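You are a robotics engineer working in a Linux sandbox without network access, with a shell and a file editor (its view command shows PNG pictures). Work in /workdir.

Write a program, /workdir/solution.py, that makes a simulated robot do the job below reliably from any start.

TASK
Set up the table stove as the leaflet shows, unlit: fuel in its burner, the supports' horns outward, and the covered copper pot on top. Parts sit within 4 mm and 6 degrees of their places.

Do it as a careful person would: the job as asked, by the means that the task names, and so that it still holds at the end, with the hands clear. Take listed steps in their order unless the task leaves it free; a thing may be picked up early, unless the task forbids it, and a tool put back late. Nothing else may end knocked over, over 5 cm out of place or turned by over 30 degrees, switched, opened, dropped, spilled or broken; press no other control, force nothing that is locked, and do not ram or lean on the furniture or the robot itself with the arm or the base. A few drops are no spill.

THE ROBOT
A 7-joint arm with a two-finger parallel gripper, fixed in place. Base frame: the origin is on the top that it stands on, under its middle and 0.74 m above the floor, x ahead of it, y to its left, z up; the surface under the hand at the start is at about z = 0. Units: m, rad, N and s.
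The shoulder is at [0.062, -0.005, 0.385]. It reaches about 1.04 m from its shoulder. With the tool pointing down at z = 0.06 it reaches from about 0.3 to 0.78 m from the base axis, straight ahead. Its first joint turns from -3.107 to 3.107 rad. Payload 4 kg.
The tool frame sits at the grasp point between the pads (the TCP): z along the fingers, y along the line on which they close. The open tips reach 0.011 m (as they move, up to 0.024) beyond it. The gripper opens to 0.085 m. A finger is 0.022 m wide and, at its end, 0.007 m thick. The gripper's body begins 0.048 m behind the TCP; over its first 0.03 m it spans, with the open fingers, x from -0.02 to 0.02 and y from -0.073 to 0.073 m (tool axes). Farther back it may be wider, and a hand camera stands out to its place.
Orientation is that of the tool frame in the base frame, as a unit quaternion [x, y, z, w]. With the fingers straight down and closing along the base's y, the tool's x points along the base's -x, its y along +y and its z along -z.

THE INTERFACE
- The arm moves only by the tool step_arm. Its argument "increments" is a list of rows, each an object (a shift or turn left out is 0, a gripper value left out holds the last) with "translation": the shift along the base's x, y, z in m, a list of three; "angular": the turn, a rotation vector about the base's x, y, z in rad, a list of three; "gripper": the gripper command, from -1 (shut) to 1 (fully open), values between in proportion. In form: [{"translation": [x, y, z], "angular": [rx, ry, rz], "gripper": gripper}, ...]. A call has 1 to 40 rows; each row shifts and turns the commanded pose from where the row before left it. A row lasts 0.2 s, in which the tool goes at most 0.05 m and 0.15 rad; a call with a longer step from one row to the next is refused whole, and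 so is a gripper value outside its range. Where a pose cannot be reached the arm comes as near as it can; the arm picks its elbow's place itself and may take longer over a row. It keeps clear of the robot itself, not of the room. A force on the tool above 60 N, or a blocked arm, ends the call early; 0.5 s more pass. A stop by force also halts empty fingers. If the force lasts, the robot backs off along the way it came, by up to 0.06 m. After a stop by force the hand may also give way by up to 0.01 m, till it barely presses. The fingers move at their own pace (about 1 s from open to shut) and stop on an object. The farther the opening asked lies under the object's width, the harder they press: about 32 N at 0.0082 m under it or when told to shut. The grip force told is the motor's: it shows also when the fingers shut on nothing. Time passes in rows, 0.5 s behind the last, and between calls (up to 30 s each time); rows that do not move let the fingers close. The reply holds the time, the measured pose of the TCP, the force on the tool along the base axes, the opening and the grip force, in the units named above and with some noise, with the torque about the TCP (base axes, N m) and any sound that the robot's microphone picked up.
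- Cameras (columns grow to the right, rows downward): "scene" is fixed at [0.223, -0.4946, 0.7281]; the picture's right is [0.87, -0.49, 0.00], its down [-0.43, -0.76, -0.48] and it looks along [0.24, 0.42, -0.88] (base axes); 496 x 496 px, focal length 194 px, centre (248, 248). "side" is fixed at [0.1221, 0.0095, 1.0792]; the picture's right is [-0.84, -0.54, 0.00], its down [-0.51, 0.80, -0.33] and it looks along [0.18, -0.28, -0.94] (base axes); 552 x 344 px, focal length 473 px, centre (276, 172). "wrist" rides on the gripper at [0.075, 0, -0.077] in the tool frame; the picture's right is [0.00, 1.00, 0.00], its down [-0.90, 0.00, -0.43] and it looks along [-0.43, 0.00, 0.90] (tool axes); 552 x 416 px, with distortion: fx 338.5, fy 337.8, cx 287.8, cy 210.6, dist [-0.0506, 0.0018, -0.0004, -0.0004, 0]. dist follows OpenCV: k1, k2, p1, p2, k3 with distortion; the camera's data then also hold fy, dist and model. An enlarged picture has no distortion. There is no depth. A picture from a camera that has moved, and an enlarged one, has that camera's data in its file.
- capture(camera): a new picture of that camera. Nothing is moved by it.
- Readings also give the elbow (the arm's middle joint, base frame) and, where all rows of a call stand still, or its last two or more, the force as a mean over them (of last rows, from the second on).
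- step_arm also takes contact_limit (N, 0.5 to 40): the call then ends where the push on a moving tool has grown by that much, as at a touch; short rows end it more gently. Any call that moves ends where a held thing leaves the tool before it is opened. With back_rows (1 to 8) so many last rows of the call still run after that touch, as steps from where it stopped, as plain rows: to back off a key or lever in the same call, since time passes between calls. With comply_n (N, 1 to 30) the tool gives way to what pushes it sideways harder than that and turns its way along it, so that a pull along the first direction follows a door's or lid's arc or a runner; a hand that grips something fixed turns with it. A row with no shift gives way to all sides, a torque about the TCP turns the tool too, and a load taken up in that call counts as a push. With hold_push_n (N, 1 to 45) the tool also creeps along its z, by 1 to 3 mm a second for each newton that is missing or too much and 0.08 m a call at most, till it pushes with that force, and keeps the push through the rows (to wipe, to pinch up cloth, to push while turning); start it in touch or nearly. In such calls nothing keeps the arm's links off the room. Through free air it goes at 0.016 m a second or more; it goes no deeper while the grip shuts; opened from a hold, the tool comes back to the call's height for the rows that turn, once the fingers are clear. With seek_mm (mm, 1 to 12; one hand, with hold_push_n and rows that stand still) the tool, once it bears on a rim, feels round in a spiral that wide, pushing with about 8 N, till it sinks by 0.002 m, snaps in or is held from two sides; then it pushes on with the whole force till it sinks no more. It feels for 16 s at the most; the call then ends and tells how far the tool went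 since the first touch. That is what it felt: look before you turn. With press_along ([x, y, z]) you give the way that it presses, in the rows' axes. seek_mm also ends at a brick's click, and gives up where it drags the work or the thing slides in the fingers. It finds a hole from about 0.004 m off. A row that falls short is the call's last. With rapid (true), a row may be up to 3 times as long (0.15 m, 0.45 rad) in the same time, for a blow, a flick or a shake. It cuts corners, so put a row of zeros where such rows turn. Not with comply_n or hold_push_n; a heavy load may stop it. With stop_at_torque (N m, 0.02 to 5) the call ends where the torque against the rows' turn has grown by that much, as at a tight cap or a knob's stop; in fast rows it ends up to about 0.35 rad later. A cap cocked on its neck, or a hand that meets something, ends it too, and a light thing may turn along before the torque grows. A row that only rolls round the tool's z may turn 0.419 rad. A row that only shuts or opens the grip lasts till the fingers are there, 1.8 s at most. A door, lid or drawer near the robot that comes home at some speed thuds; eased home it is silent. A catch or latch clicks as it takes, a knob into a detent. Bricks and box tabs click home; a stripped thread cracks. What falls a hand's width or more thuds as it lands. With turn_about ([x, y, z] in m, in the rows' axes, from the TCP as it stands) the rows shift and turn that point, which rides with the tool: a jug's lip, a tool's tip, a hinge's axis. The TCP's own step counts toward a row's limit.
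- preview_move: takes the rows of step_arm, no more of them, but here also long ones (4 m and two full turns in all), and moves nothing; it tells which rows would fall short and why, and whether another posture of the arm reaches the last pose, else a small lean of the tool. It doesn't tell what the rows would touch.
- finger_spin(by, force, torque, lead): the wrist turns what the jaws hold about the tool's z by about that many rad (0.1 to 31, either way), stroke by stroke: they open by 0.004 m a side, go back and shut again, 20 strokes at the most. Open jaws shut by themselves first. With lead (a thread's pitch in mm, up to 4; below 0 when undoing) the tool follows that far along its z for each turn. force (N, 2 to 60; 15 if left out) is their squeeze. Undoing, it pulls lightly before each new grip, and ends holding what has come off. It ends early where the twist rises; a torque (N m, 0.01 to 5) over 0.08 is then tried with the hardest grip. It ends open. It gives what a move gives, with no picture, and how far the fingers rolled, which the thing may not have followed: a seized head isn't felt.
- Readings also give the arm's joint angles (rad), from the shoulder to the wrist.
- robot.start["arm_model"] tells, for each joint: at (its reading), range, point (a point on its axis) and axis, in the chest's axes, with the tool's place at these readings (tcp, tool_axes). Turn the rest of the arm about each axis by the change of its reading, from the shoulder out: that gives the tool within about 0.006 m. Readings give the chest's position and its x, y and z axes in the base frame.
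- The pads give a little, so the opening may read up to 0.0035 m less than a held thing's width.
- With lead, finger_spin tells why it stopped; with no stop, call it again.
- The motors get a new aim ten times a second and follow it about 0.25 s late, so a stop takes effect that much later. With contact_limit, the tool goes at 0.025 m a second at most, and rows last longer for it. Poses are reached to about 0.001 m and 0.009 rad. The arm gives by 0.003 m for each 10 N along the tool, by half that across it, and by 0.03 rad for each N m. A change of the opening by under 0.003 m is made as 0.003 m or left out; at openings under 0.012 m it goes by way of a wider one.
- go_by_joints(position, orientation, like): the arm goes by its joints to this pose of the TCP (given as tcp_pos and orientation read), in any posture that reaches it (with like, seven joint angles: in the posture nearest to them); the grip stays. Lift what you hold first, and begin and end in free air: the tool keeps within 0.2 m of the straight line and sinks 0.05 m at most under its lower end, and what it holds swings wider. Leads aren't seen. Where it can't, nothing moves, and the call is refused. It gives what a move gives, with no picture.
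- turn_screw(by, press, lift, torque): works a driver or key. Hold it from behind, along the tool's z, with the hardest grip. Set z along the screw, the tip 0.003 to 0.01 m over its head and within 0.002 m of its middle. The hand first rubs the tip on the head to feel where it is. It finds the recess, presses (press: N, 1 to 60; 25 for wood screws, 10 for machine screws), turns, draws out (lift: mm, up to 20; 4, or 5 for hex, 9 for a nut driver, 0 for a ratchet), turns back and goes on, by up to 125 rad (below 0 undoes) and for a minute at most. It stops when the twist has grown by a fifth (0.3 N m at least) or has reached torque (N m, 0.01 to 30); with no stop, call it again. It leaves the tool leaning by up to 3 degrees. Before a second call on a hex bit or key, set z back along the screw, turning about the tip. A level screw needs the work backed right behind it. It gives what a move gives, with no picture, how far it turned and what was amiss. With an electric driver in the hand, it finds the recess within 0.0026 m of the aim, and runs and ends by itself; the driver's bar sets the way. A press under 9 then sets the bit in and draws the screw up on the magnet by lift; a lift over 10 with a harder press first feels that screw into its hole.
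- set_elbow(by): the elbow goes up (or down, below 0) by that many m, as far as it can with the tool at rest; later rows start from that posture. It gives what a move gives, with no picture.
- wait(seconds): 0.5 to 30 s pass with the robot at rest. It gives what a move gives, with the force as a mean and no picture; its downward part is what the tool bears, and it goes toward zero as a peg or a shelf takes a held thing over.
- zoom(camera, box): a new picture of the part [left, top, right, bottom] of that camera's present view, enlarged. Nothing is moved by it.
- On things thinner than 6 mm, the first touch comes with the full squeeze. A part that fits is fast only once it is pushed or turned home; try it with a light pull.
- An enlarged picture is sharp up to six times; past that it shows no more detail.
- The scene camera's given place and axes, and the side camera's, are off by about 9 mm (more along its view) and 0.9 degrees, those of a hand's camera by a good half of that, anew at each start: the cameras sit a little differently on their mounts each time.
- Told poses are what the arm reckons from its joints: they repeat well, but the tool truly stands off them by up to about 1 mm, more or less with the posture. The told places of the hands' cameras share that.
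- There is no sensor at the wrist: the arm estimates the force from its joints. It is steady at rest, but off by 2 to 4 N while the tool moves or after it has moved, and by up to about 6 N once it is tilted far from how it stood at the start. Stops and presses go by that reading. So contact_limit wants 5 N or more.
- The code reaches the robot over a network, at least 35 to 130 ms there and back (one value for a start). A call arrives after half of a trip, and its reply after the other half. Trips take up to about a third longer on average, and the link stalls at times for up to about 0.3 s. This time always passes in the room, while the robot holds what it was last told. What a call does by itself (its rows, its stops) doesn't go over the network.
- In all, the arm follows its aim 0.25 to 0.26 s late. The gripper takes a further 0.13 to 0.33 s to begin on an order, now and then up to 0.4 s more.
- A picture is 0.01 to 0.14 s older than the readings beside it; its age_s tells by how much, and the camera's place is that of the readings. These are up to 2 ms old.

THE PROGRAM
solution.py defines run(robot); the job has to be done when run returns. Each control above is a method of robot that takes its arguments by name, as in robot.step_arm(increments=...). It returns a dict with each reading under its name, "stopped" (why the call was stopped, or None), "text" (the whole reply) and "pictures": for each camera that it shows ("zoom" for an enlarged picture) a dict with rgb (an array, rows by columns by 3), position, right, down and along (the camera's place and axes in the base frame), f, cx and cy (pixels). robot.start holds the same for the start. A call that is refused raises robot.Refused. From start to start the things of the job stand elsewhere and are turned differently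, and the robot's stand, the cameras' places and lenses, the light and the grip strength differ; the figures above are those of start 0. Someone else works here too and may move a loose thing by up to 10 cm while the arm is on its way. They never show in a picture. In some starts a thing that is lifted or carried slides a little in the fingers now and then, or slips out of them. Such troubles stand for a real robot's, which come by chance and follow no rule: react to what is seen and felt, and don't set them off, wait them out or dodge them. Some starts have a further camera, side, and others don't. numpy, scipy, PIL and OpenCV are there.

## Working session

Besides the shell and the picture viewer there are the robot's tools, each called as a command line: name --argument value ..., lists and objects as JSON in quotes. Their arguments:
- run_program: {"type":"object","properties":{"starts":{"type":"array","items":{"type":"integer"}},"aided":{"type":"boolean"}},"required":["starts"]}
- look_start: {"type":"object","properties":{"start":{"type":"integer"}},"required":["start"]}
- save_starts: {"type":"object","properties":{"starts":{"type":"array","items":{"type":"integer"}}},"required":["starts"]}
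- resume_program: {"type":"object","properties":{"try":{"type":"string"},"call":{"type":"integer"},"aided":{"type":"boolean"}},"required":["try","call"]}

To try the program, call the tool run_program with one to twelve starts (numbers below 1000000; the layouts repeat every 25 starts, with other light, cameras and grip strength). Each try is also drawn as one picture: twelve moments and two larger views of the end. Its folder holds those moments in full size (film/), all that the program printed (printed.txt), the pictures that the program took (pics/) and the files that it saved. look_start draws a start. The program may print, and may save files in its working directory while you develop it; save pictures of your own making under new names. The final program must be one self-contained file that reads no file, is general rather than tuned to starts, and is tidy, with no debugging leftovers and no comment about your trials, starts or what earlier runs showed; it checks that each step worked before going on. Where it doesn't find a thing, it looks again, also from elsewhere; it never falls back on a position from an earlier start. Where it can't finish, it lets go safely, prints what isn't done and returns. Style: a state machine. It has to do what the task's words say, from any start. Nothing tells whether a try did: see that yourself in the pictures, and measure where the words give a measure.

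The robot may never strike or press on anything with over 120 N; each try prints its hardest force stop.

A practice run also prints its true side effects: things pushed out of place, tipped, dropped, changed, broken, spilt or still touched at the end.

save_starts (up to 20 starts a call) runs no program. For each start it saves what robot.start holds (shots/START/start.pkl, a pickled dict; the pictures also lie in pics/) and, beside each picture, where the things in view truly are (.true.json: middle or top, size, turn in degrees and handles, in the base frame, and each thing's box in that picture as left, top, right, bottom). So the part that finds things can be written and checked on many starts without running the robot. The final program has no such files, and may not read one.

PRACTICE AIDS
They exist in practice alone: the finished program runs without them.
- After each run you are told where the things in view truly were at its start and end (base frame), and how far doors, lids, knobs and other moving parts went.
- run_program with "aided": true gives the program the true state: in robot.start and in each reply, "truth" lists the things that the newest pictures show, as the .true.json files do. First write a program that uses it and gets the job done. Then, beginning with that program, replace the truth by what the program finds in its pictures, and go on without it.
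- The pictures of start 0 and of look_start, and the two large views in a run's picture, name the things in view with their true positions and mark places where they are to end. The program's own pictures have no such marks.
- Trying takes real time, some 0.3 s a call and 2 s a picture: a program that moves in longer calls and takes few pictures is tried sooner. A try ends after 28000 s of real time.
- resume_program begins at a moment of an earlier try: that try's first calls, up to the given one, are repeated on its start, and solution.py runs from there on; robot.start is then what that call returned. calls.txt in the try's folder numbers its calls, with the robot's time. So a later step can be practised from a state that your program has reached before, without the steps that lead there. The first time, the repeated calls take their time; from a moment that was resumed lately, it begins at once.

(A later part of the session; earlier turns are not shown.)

run_program --starts '[511,512,513,514,515,516,517,518,519,520,521,522]'

```text
start 511: the program ran to its end; ended at 412 s after 269 calls; force stops 0; side effects: none; picture: runs/024_start511/film.png
truly, at the start (base frame, m): stove base middle [0.261, -0.48, 0.021], turned -86.0 degrees; fuel cup middle [0.063, -0.539, 0.012], turned -24.0 degrees; fuel block middle [0.086, -0.445, 0.014], turned -81.0 degrees; flame spreader middle [0.322, -0.286, 0.026], turned -178.0 degrees; pot support middle [0.085, -0.641, 0.05], turned 24.0 degrees; pot support middle [0.102, -0.679, 0.05], turned 24.0 degrees; pot support middle [0.119, -0.718, 0.05], turned 24.0 degrees; pot support middle [0.136, -0.756, 0.05], turned 24.0 degrees; trivet ring middle [0.079, -0.223, 0.007], turned -57.0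 degrees; copper pot middle [0.289, -0.784, 0.028], turned -105.0 degrees; wooden pot lid middle [0.362, -0.125, 0.017], turned 109.0 degrees; support holder middle [0.11, -0.699, 0.011], turned -66.0 degrees
truly, at the end (base frame, m): stove base middle [0.261, -0.48, 0.021], turned -86.0 degrees; fuel cup middle [0.261, -0.481, 0.046], turned 11.0 degrees; fuel block middle [0.261, -0.48, 0.057], turned -77.0 degrees; flame spreader middle [0.262, -0.48, 0.06], turned 139.0 degrees; pot support middle [0.256, -0.414, 0.062], turned 95.0 degrees; pot support middle [0.328, -0.475, 0.062], turned 5.0 degrees; pot support middle [0.266, -0.546, 0.062], turned -86.0 degrees; pot support middle [0.195, -0.485, 0.062], turned -176.0 degrees; trivet ring middle [0.261, -0.481, 0.103], turned -127.0 degrees; copper pot middle [0.26, -0.481, 0.129], turned -86.0 degrees; wooden pot lid middle [0.26, -0.48, 0.167], turned 113.0 degrees; leaflet middle [0.509, -0.543, 0.133], turned -93.0 degrees; support holder middle [0.11, -0.698, 0.011], turned -66.0 degrees
fuel cup: in place
fuel block: in place
pick: stopped in row 4: the held thing left the tool; the commanded pose is now the measured one
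flame spreader: in place
pot support: in place
pot support: in place
pot support: in place
pot support: in place
trivet ring: in place
copper pot: in place
wooden pot lid: in place
The stove is set up.

start 512: the program ran to its end; ended at 373 s after 255 calls; force stops 0; side effects: none; picture: runs/024_start512/film.png
truly, at the start (base frame, m): stove base middle [0.408, 0.153, 0.021], turned 103.0 degrees; fuel cup middle [0.295, 0.351, 0.012], turned 142.0 degrees; fuel block middle [0.418, 0.338, 0.014], turned -120.0 degrees; flame spreader middle [0.462, 0.42, 0.026], turned 100.0 degrees; pot support middle [0.688, 0.156, 0.05], turned 115.0 degrees; pot support middle [0.726, 0.173, 0.05], turned 115.0 degrees; pot support middle [0.764, 0.191, 0.05], turned 115.0 degrees; pot support middle [0.802, 0.208, 0.05], turned 115.0 degrees; trivet ring middle [0.163, 0.277, 0.007], turned -4.0 degrees; copper pot middle [0.733, 0.363, 0.028], turned -13.0 degrees; wooden pot lid middle [0.119, 0.471, 0.017], turned 114.0 degrees; support holder middle [0.745, 0.181, 0.011], turned 25.0 degrees
truly, at the end (base frame, m): stove base middle [0.408, 0.153, 0.021], turned 103.0 degrees; fuel cup middle [0.408, 0.153, 0.046], turned 125.0 degrees; fuel block middle [0.408, 0.153, 0.057], turned -153.0 degrees; flame spreader middle [0.408, 0.154, 0.06], turned 53.0 degrees; pot support middle [0.394, 0.217, 0.062], turned 103.0 degrees; pot support middle [0.473, 0.168, 0.062], turned 12.0 degrees; pot support middle [0.423, 0.09, 0.062], turned -77.0 degrees; pot support middle [0.344, 0.139, 0.062], turned -167.0 degrees; trivet ring middle [0.409, 0.154, 0.103], turned -37.0 degrees; copper pot middle [0.409, 0.154, 0.129], turned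 -167.0 degrees; wooden pot lid middle [0.408, 0.155, 0.167], turned 7.0 degrees
fuel cup: in place
fuel block: in place
flame spreader: in place
pot support: in place
pot support: in place
pot support: in place
pot support: in place
trivet ring: in place
copper pot: in place
wooden pot lid: in place
The stove is set up.

start 513: the program ran to its end; ended at 506 s after 302 calls; force stops 0; side effects: none; picture: runs/024_start513/film.png
truly, at the start (base frame, m): stove base middle [0.414, 0.291, 0.021], turned 4.0 degrees; fuel cup middle [0.411, 0.036, 0.012], turned -105.0 degrees; fuel block middle [0.145, 0.389, 0.014], turned -104.0 degrees; flame spreader middle [0.253, 0.39, 0.026], turned 10.0 degrees; pot support middle [0.541, 0.103, 0.05], turned 79.0 degrees; pot support middle [0.582, 0.095, 0.05], turned 79.0 degrees; pot support middle [0.623, 0.087, 0.05], turned 79.0 degrees; pot support middle [0.664, 0.078, 0.05], turned 79.0 degrees; trivet ring middle [0.103, 0.26, 0.007], turned 3.0 degrees; copper pot middle [0.709, 0.269, 0.028], turned -16.0 degrees; wooden pot lid middle [0.08, 0.534, 0.017], turned -63.0 degrees; leaflet middle [0.46, 0.567, 0.133], turned 0.0 degrees
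truly, at the end (base frame, m): stove base middle [0.414, 0.291, 0.021], turned 4.0 degrees; fuel cup middle [0.415, 0.291, 0.046], turned -41.0 degrees; fuel block middle [0.414, 0.291, 0.057], turned -100.0 degrees; flame spreader middle [0.414, 0.291, 0.06], turned -164.0 degrees; pot support middle [0.409, 0.357, 0.062], turned 95.0 degrees; pot support middle [0.48, 0.296, 0.062], turned 4.0 degrees; pot support middle [0.349, 0.286, 0.062], turned -175.0 degrees; pot support middle [0.419, 0.226, 0.062], turned -86.0 degrees; trivet ring middle [0.415, 0.292, 0.103], turned 23.0 degrees; copper pot middle [0.415, 0.291, 0.129], turned 4.0 degrees; wooden pot lid middle [0.414, 0.292, 0.167], turned -149.0 degrees; leaflet middle [0.46, 0.567, 0.133], turned 0.0 degrees; support holder middle [0.602, 0.09, 0.011], turned -11.0 degrees
fuel cup: in place
fuel block: in place
place: the flame spreader has slipped
flame spreader: in place
pot support: in place
pot support: in place
pot support: in place
pot support: in place
pick: stopped in row 4: the held thing left the tool; the commanded pose is now the measured one
pick: stopped in row 4: the held thing left the tool; the commanded pose is now the measured one
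trivet ring: in place
copper pot: in place
wooden pot lid: in place
The stove is set up.

start 514: the program ran to its end; ended at 360 s after 251 calls; force stops 0; side effects: none; picture: runs/024_start514/film.png
truly, at the start (base frame, m): stove base middle [0.034, -0.479, 0.021], turned 137.0 degrees; fuel cup middle [0.279, -0.51, 0.012], turned -77.0 degrees; fuel block middle [0.232, -0.418, 0.014], turned -43.0 degrees; flame spreader middle [0.203, -0.607, 0.026], turned 151.0 degrees; pot support middle [0.106, -0.335, 0.05], turned -143.0 degrees; pot support middle [0.081, -0.301, 0.05], turned -143.0 degrees; pot support middle [0.055, -0.268, 0.05], turned -143.0 degrees; pot support middle [0.03, -0.235, 0.05], turned -143.0 degrees; trivet ring middle [0.376, -0.589, 0.007], turned 134.0 degrees; copper pot middle [-0.176, -0.348, 0.028], turned 135.0 degrees; wooden pot lid middle [0.305, -0.817, 0.017], turned 124.0 degrees; support holder middle [0.069, -0.284, 0.011], turned 127.0 degrees
truly, at the end (base frame, m): stove base middle [0.034, -0.479, 0.021], turned 137.0 degrees; fuel cup middle [0.033, -0.48, 0.046], turned -90.0 degrees; fuel block middle [0.034, -0.479, 0.057], turned -87.0 degrees; flame spreader middle [0.033, -0.479, 0.06], turned 168.0 degrees; pot support middle [0.079, -0.43, 0.062], turned 47.0 degrees; pot support middle [0.082, -0.524, 0.062], turned -43.0 degrees; pot support middle [-0.012, -0.527, 0.062], turned -133.0 degrees; pot support middle [-0.013, -0.433, 0.062], turned 136.0 degrees; trivet ring middle [0.033, -0.479, 0.103], turned 76.0 degrees; copper pot middle [0.033, -0.478, 0.129], turned 136.0 degrees; wooden pot lid middle [0.033, -0.478, 0.167], turned 141.0 degrees; leaflet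 middle [-0.177, -0.619, 0.133], turned 137.0 degrees; support holder middle [0.069, -0.284, 0.011], turned 127.0 degrees
fuel cup: in place
fuel block: in place
flame spreader: in place
pot support: in place
pot support: in place
pot support: in place
pot support: in place
trivet ring: in place
copper pot: in place
wooden pot lid: in place
The stove is set up.

start 515: the program ran to its end; ended at 369 s after 271 calls; force stops 0; side effects: none; picture: runs/024_start515/film.png
truly, at the start (base frame, m): stove base middle [0.051, -0.503, 0.021], turned 134.0 degrees; fuel cup middle [0.202, -0.408, 0.012], turned 138.0 degrees; fuel block middle [0.232, -0.516, 0.014], turned -47.0 degrees; flame spreader middle [0.139, -0.637, 0.026], turned 149.0 degrees; pot support middle [0.048, -0.295, 0.05], turned -140.0 degrees; pot support middle [0.021, -0.263, 0.05], turned -140.0 degrees; pot support middle [-0.006, -0.23, 0.05], turned -140.0 degrees; pot support middle [-0.032, -0.198, 0.05], turned -140.0 degrees; trivet ring middle [0.367, -0.626, 0.007], turned 150.0 degrees; copper pot middle [-0.12, -0.339, 0.028], turned 151.0 degrees; wooden pot lid middle [0.22, -0.794, 0.017], turned 150.0 degrees
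truly, at the end (base frame, m): stove base middle [0.051, -0.503, 0.021], turned 134.0 degrees; fuel cup middle [0.051, -0.503, 0.046], turned 121.0 degrees; fuel block middle [0.051, -0.503, 0.057], turned -78.0 degrees; flame spreader middle [0.051, -0.503, 0.06], turned 162.0 degrees; pot support middle [0.098, -0.457, 0.062], turned 45.0 degrees; pot support middle [0.004, -0.55, 0.062], turned -136.0 degrees; pot support middle [0.097, -0.549, 0.062], turned -46.0 degrees; pot support middle [0.006, -0.455, 0.062], turned 135.0 degrees; trivet ring middle [0.051, -0.503, 0.103], turned 165.0 degrees; copper pot middle [0.052, -0.503, 0.129], turned 135.0 degrees; wooden pot lid middle [0.051, -0.502, 0.167], turned 103.0 degrees; leaflet middle [-0.15, -0.648, 0.133], turned 133.0 degrees; support holder middle [0.009, -0.246, 0.011], turned 130.0 degrees
pick: the fuel cup is not between the fingers
fuel cup: in place
fuel block: in place
flame spreader: in place
pot support: in place
pot support: in place
pot support: in place
pot support: in place
trivet ring: in place
copper pot: in place
wooden pot lid: in place
The stove is set up.

start 516: the program ran to its end; ended at 412 s after 264 calls; force stops 0; side effects: none; picture: runs/024_start516/film.png
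truly, at the start (base frame, m): stove base middle [0.476, 0.29, 0.021], turned 6.0 degrees; fuel cup middle [0.308, 0.065, 0.012], turned 133.0 degrees; fuel block middle [0.314, 0.323, 0.014], turned 74.0 degrees; flame spreader middle [0.501, 0.089, 0.026], turned 148.0 degrees; pot support middle [0.625, 0.189, 0.05], turned 76.0 degrees; pot support middle [0.666, 0.18, 0.05], turned 76.0 degrees; pot support middle [0.707, 0.17, 0.05], turned 76.0 degrees; pot support middle [0.748, 0.16, 0.05], turned 76.0 degrees; trivet ring middle [0.195, 0.193, 0.007], turned -2.0 degrees; copper pot middle [0.736, 0.319, 0.028], turned 1.0 degrees; wooden pot lid middle [0.126, 0.457, 0.017], turned -17.0 degrees; leaflet middle [0.533, 0.516, 0.133], turned -2.0 degrees
truly, at the end (base frame, m): stove base middle [0.476, 0.29, 0.021], turned 6.0 degrees; fuel cup middle [0.477, 0.29, 0.046], turned -162.0 degrees; fuel block middle [0.476, 0.291, 0.057], turned 79.0 degrees; flame spreader middle [0.477, 0.29, 0.06], turned 153.0 degrees; pot support middle [0.469, 0.355, 0.062], turned 96.0 degrees; pot support middle [0.41, 0.284, 0.062], turned -174.0 degrees; pot support middle [0.541, 0.296, 0.062], turned 6.0 degrees; pot support middle [0.483, 0.224, 0.062], turned -85.0 degrees; trivet ring middle [0.477, 0.29, 0.103], turned 47.0 degrees; copper pot middle [0.477, 0.289, 0.129], turned 5.0 degrees; wooden pot lid middle [0.476, 0.29, 0.167], turned -13.0 degrees; leaflet middle [0.533, 0.516, 0.133], turned -2.0 degrees; support holder middle [0.686, 0.174, 0.011], turned -14.0 degrees
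fuel cup: in place
fuel block: in place
flame spreader: in place
pot support: in place
pot support: in place
pot support: in place
pot support: in place
trivet ring: in place
copper pot: in place
pick: the wooden pot lid is not between the fingers
wooden pot lid: in place
The stove is set up.

start 517: the program ran to its end; ended at 602 s after 325 calls; force stops 0; side effects: none; picture: runs/024_start517/film.png
truly, at the start (base frame, m): stove base middle [0.21, -0.422, 0.021], turned 86.0 degrees; fuel cup middle [0.411, -0.419, 0.012], turned -64.0 degrees; fuel block middle [0.419, -0.498, 0.014], turned -104.0 degrees; flame spreader middle [0.367, -0.271, 0.026], turned 175.0 degrees; pot support middle [0.14, -0.608, 0.05], turned 4.0 degrees; pot support middle [0.143, -0.65, 0.05], turned 4.0 degrees; pot support middle [0.146, -0.692, 0.05], turned 4.0 degrees; pot support middle [0.149, -0.734, 0.05], turned 4.0 degrees; trivet ring middle [0.19, -0.214, 0.007], turned -107.0 degrees; copper pot middle [0.334, -0.714, 0.028], turned 106.0 degrees; wooden pot lid middle [0.386, -0.09, 0.017], turned -93.0 degrees; leaflet middle [0.557, -0.485, 0.133], turned -90.0 degrees
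truly, at the end (base frame, m): stove base middle [0.21, -0.422, 0.021], turned 86.0 degrees; fuel cup middle [0.21, -0.422, 0.046], turned -93.0 degrees; fuel block middle [0.209, -0.422, 0.057], turned -153.0 degrees; flame spreader middle [0.209, -0.422, 0.06], turned 156.0 degrees; pot support middle [0.275, -0.427, 0.062], turned -4.0 degrees; pot support middle [0.204, -0.488, 0.062], turned -94.0 degrees; pot support middle [0.215, -0.356, 0.062], turned 86.0 degrees; pot support middle [0.144, -0.417, 0.062], turned 175.0 degrees; trivet ring middle [0.21, -0.422, 0.103], turned -141.0 degrees; copper pot middle [0.211, -0.421, 0.129], turned 85.0 degrees; wooden pot lid middle [0.212, -0.422, 0.167], turned -83.0 degrees; support holder middle [0.144, -0.671, 0.011], turned -86.0 degrees; leaflet middle [0.557, -0.485, 0.133], turned -90.0 degrees
fuel cup: in place
fuel block: in place
flame spreader: in place
pot support: in place
pot support: in place
pot support: in place
place: the pot support has slipped
regrasp: the pot support has to be taken anew
pick: the pot support is not where it was
regrasp: the pot support has to be taken anew
pot support: in place
trivet ring: in place
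copper pot: in place
wooden pot lid: in place
The stove is set up.

start 518: the program ran to its end; ended at 374 s after 252 calls; force stops 0; side effects: none; picture: runs/024_start518/film.png
truly, at the start (base frame, m): stove base middle [0.549, -0.062, 0.021], turned -42.0 degrees; fuel cup middle [0.28, 0.007, 0.012], turned 50.0 degrees; fuel block middle [0.329, 0.15, 0.014], turned -32.0 degrees; flame spreader middle [0.461, 0.088, 0.026], turned 73.0 degrees; pot support middle [0.572, -0.266, 0.05], turned 14.0 degrees; pot support middle [0.582, -0.307, 0.05], turned 14.0 degrees; pot support middle [0.593, -0.348, 0.05], turned 14.0 degrees; pot support middle [0.603, -0.388, 0.05], turned 14.0 degrees; trivet ring middle [0.31, -0.176, 0.007], turned 21.0 degrees; copper pot middle [0.743, -0.255, 0.028], turned -43.0 degrees; wooden pot lid middle [0.373, 0.301, 0.017], turned 35.0 degrees; leaflet middle [0.731, 0.08, 0.133], turned -45.0 degrees; support holder middle [0.586, -0.328, 0.011], turned -76.0 degrees
truly, at the end (base frame, m): stove base middle [0.549, -0.062, 0.021], turned -42.0 degrees; fuel block middle [0.549, -0.062, 0.057], turned -30.0 degrees; flame spreader middle [0.55, -0.063, 0.06], turned 75.0 degrees; pot support middle [0.594, -0.014, 0.062], turned 48.0 degrees; pot support middle [0.598, -0.107, 0.062], turned -42.0 degrees; pot support middle [0.5, -0.018, 0.062], turned 138.0 degrees; pot support middle [0.504, -0.11, 0.062], turned -133.0 degrees; trivet ring middle [0.549, -0.062, 0.103], turned 98.0 degrees; copper pot middle [0.55, -0.061, 0.129], turned -43.0 degrees; wooden pot lid middle [0.549, -0.062, 0.167], turned 37.0 degrees; leaflet middle [0.731, 0.08, 0.133], turned -45.0 degrees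; support holder middle [0.586, -0.328, 0.011], turned -76.0 degrees
fuel cup: in place
fuel block: in place
flame spreader: in place
pot support: in place
pot support: in place
pot support: in place
pot support: in place
trivet ring: in place
copper pot: in place
wooden pot lid: in place
The stove is set up.

start 519: the program ran to its end; ended at 374 s after 246 calls; force stops 0; side effects: none; picture: runs/024_start519/film.png
truly, at the start (base frame, m): stove base middle [0.305, -0.42, 0.021], turned -90.0 degrees; fuel cup middle [0.053, -0.475, 0.012], turned -88.0 degrees; fuel block middle [0.147, -0.353, 0.014], turned -26.0 degrees; flame spreader middle [0.397, -0.257, 0.026], turned -79.0 degrees; pot support middle [0.203, -0.635, 0.05], turned -8.0 degrees; pot support middle [0.198, -0.677, 0.05], turned -8.0 degrees; pot support middle [0.192, -0.718, 0.05], turned -8.0 degrees; pot support middle [0.186, -0.76, 0.05], turned -8.0 degrees; trivet ring middle [0.19, -0.203, 0.007], turned -128.0 degrees; copper pot middle [0.339, -0.685, 0.028], turned 96.0 degrees; wooden pot lid middle [0.44, -0.058, 0.017], turned 87.0 degrees; support holder middle [0.194, -0.697, 0.011], turned -98.0 degrees
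truly, at the end (base frame, m): stove base middle [0.305, -0.42, 0.021], turned -90.0 degrees; fuel cup middle [0.305, -0.42, 0.046], turned -27.0 degrees; fuel block middle [0.305, -0.421, 0.057], turned -26.0 degrees; flame spreader middle [0.305, -0.421, 0.06], turned -78.0 degrees; pot support middle [0.371, -0.42, 0.062], turned 1.0 degrees; pot support middle [0.306, -0.486, 0.062], turned -90.0 degrees; trivet ring middle [0.305, -0.421, 0.103], turned -53.0 degrees; copper pot middle [0.306, -0.421, 0.129], turned 90.0 degrees; wooden pot lid middle [0.306, -0.42, 0.167], turned 88.0 degrees; leaflet middle [0.567, -0.442, 0.133], turned -91.0 degrees; support holder middle [0.193, -0.697, 0.011], turned -98.0 degrees
fuel cup: in place
fuel block: in place
flame spreader: in place
pot support: in place
pot support: in place
pot support: in place
pot support: in place
trivet ring: in place
copper pot: in place
wooden pot lid: in place
The stove is set up.

start 520: the program ran to its end; ended at 372 s after 258 calls; force stops 0; side effects: none; picture: runs/024_start520/film.png
truly, at the start (base frame, m): stove base middle [0.45, 0.312, 0.021], turned -172.0 degrees; fuel cup middle [0.296, 0.195, 0.012], turned -96.0 degrees; fuel block middle [0.424, 0.142, 0.014], turned 0.0 degrees; flame spreader middle [0.26, 0.31, 0.026], turned 72.0 degrees; pot support middle [0.494, 0.142, 0.05], turned 97.0 degrees; pot support middle [0.535, 0.147, 0.05], turned 97.0 degrees; pot support middle [0.577, 0.152, 0.05], turned 97.0 degrees; pot support middle [0.619, 0.158, 0.05], turned 97.0 degrees; trivet ring middle [0.102, 0.272, 0.007], turned 35.0 degrees; copper pot middle [0.708, 0.359, 0.028], turned -175.0 degrees; wooden pot lid middle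 [0.095, 0.546, 0.017], turned -145.0 degrees; leaflet middle [0.46, 0.574, 0.133], turned 0.0 degrees; support holder middle [0.556, 0.149, 0.011], turned 7.0 degrees
truly, at the end (base frame, m): stove base middle [0.45, 0.312, 0.021], turned -172.0 degrees; fuel cup middle [0.452, 0.311, 0.046], turned -131.0 degrees; fuel block middle [0.451, 0.311, 0.057], turned 8.0 degrees; flame spreader middle [0.451, 0.311, 0.06], turned 64.0 degrees; pot support middle [0.442, 0.377, 0.062], turned 99.0 degrees; pot support middle [0.385, 0.303, 0.062], turned -172.0 degrees; pot support middle [0.516, 0.32, 0.062], turned 8.0 degrees; pot support middle [0.459, 0.246, 0.062], turned -82.0 degrees; trivet ring middle [0.451, 0.312, 0.103], turned -77.0 degrees; copper pot middle [0.449, 0.311, 0.129], turned -172.0 degrees; wooden pot lid middle [0.45, 0.312, 0.167], turned 178.0 degrees; leaflet middle [0.46, 0.574, 0.133], turned 0.0 degrees; support holder middle [0.556, 0.149, 0.011], turned 7.0 degrees
place: the fuel cup has shifted in the fingers
fuel cup: in place
fuel block: in place
place: the flame spreader has shifted in the fingers
flame spreader: in place
pot support: in place
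pot support: in place
pot support: in place
pot support: in place
trivet ring: in place
copper pot: in place
wooden pot lid: in place
The stove is set up.

start 521: the program ran to its end; ended at 402 s after 247 calls; force stops 0; side effects: none; picture: runs/024_start521/film.png
truly, at the start (base frame, m): stove base middle [0.309, -0.422, 0.021], turned -93.0 degrees; fuel cup middle [0.085, -0.488, 0.012], turned -141.0 degrees; fuel block middle [0.157, -0.242, 0.014], turned -50.0 degrees; flame spreader middle [0.333, -0.253, 0.026], turned -109.0 degrees; pot support middle [0.142, -0.616, 0.05], turned 15.0 degrees; pot support middle [0.153, -0.657, 0.05], turned 15.0 degrees; pot support middle [0.163, -0.698, 0.05], turned 15.0 degrees; pot support middle [0.174, -0.738, 0.05], turned 15.0 degrees; trivet ring middle [0.302, -0.119, 0.007], turned -91.0 degrees; copper pot middle [0.33, -0.651, 0.028], turned -94.0 degrees; wooden pot lid middle [0.518, -0.08, 0.017], turned -37.0 degrees; leaflet middle [0.569, -0.473, 0.133], turned -90.0 degrees
truly, at the end (base frame, m): stove base middle [0.309, -0.422, 0.021], turned -93.0 degrees; fuel cup middle [0.31, -0.423, 0.046], turned -129.0 degrees; fuel block middle [0.31, -0.424, 0.057], turned 7.0 degrees; flame spreader middle [0.309, -0.423, 0.06], turned -98.0 degrees; pot support middle [0.313, -0.357, 0.062], turned 88.0 degrees; pot support middle [0.375, -0.426, 0.062], turned -2.0 degrees; pot support middle [0.306, -0.488, 0.062], turned -93.0 degrees; pot support middle [0.243, -0.419, 0.062], turned 177.0 degrees; trivet ring middle [0.311, -0.422, 0.103], turned 174.0 degrees; copper pot middle [0.31, -0.422, 0.129], turned -93.0 degrees; wooden pot lid middle [0.308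, -0.422, 0.167], turned -131.0 degrees; leaflet middle [0.569, -0.473, 0.133], turned -90.0 degrees; support holder middle [0.157, -0.678, 0.011], turned -75.0 degrees
fuel cup: in place
fuel block: in place
flame spreader: in place
place: the pot support has shifted in the fingers
pot support: in place
pot support: in place
pot support: in place
pot support: in place
trivet ring: in place
copper pot: in place
wooden pot lid: in place
The stove is set up.

start 522: the program ran to its end; ended at 417 s after 277 calls; force stops 0; side effects: none; picture: runs/024_start522/film.png
truly, at the start (base frame, m): stove base middle [0.596, -0.126, 0.021], turned -44.0 degrees; fuel cup middle [0.339, -0.196, 0.012], turned -148.0 degrees; fuel block middle [0.455, -0.252, 0.014], turned 113.0 degrees; flame spreader middle [0.479, 0.037, 0.026], turned 179.0 degrees; pot support middle [0.58, -0.34, 0.05], turned 52.0 degrees; pot support middle [0.613, -0.365, 0.05], turned 52.0 degrees; pot support middle [0.646, -0.391, 0.05], turned 52.0 degrees; pot support middle [0.679, -0.417, 0.05], turned 52.0 degrees; trivet ring middle [0.288, 0.107, 0.007], turned -34.0 degrees; copper pot middle [0.812, -0.312, 0.028], turned -29.0 degrees; wooden pot lid middle [0.492, 0.286, 0.017], turned -46.0 degrees; leaflet middle [0.766, 0.045, 0.133], turned -45.0 degrees
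truly, at the end (base frame, m): stove base middle [0.596, -0.126, 0.021], turned -44.0 degrees; fuel cup middle [0.595, -0.125, 0.046], turned -72.0 degrees; fuel block middle [0.597, -0.126, 0.057], turned 129.0 degrees; flame spreader middle [0.596, -0.126, 0.06], turned -179.0 degrees; pot support middle [0.642, -0.078, 0.062], turned 47.0 degrees; pot support middle [0.549, -0.08, 0.062], turned 137.0 degrees; pot support middle [0.644, -0.171, 0.062], turned -44.0 degrees; pot support middle [0.55, -0.173, 0.062], turned -134.0 degrees; trivet ring middle [0.596, -0.127, 0.103], turned -118.0 degrees; copper pot middle [0.596, -0.126, 0.129], turned -43.0 degrees; wooden pot lid middle [0.597, -0.125, 0.167], turned -120.0 degrees; leaflet middle [0.766, 0.045, 0.133], turned -45.0 degrees; support holder middle [0.629, -0.379, 0.011], turned -38.0 degrees
fuel cup: in place
fuel block: in place
flame spreader: in place
pot support: in place
pot support: in place
pot support: in place
pot support: in place
place: the trivet ring has slipped
trivet ring: in place
copper pot: in place
wooden pot lid: in place
The stove is set up.
```

```bash
cd /workdir && ls runs/024_start519/pics | grep wrist.png | tr '\n' ' '; echo; ls runs/024_start519/film; ls runs/024_start518/pics | grep wrist.png | head -20 | tr '\n' ' '; cat mont.py
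```

```text
000_wrist.png 002_wrist.png 006_wrist.png 009_wrist.png 011_wrist.png 014_wrist.png 017_wrist.png 020_wrist.png 023_wrist.png 028_wrist.png 032_wrist.png 035_wrist.png 039_wrist.png 041_wrist.png 048_wrist.png 053_wrist.png 057_wrist.png 060_wrist.png 064_wrist.png 066_wrist.png 073_wrist.png 078_wrist.png 082_wrist.png 085_wrist.png 090_wrist.png 092_wrist.png 099_wrist.png 103_wrist.png 107_wrist.png 110_wrist.png 115_wrist.png 117_wrist.png 126_wrist.png 131_wrist.png 135_wrist.png 138_wrist.png 145_wrist.png 147_wrist.png 157_wrist.png 161_wrist.png 165_wrist.png 168_wrist.png 173_wrist.png 175_wrist.png 181_wrist.png 186_wrist.png 189_wrist.png 193_wrist.png 199_wrist.png 201_wrist.png 207_wrist.png 213_wrist.png 216_wrist.png 220_wrist.png 224_wrist.png 226_wrist.png 233_wrist.png 238_wrist.png 241_wrist.png 245_wrist.png 249_wrist.png 251_wrist.png 258_wrist.png 262_wrist.png 265_wrist.png 268_wrist.png 273_wrist.png 275_wrist.png 281_wrist.png 
00_0s.png
01_14s.png
02_49s.png
03_69s.png
04_93s.png
05_112s.png
06_143s.png
07_169s.png
08_214s.png
09_253s.png
10_323s.png
11_374s.png
000_wrist.png 002_wrist.png 006_wrist.png 009_wrist.png 011_wrist.png 014_wrist.png 017_wrist.png 020_wrist.png 023_wrist.png 029_wrist.png 033_wrist.png 036_wrist.png 041_wrist.png 044_wrist.png 052_wrist.png 058_wrist.png 062_wrist.png 066_wrist.png 071_wrist.png 073_wrist.png import sys, cv2, numpy as np
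def mont(files, out, cols=3, w=552, h=416, rot=False, gain=1.0):
    I=[]
    for f in files:
        im=cv2.imread(f) if isinstance(f,str) else f
        if rot: im=im[::-1,::-1].copy()
        s=min(w/im.shape[1],h/im.shape[0]); im=cv2.resize(im,None,fx=s,fy=s,interpolation=cv2.INTER_CUBIC if s>1 else cv2.INTER_AREA)
        c=np.zeros((h,w,3),np.uint8); c[:im.shape[0],:im.shape[1]]=im[:h,:w]
        if gain!=1: c=(255*(c/255.)**(1/gain)).astype(np.uint8)
        if isinstance(f,str): cv2.putText(c,f.split('/')[-1][:-4],(3,14),0,0.45,(0,255,255),1)
        I.append(c)
    while len(I)%cols: I.append(np.zeros_like(I[0]))
    cv2.imwrite(out,np.vstack([np.hstack(I[i:i+cols]) for i in range(0,len(I),cols)]))
if __name__=='__main__':
    import argparse
    a=argparse.ArgumentParser(); a.add_argument('files',nargs='+'); a.add_argument('-o',default='/workdir/v/a.png'); a.add_argument('-c',type=int,default=3); a.add_argument('-w',type=int,default=552); a.add_argument('-r',action='store_true'); a.add_argument('-g',type=float,default=1)
    a=a.parse_args(); mont(a.files,a.o,a.c,a.w,a.w*3//4,a.r,a.g)
```

```bash
cd /workdir && rm -f v/a.png && P=runs/024_start519/pics && python mont.py $P/207_wrist.png $P/224_wrist.png $P/233_wrist.png $P/281_wrist.png runs/024_start518/pics/052_wrist.png runs/024_start518/pics/071_wrist.png -g 1.5
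```

```text
(no output)
```

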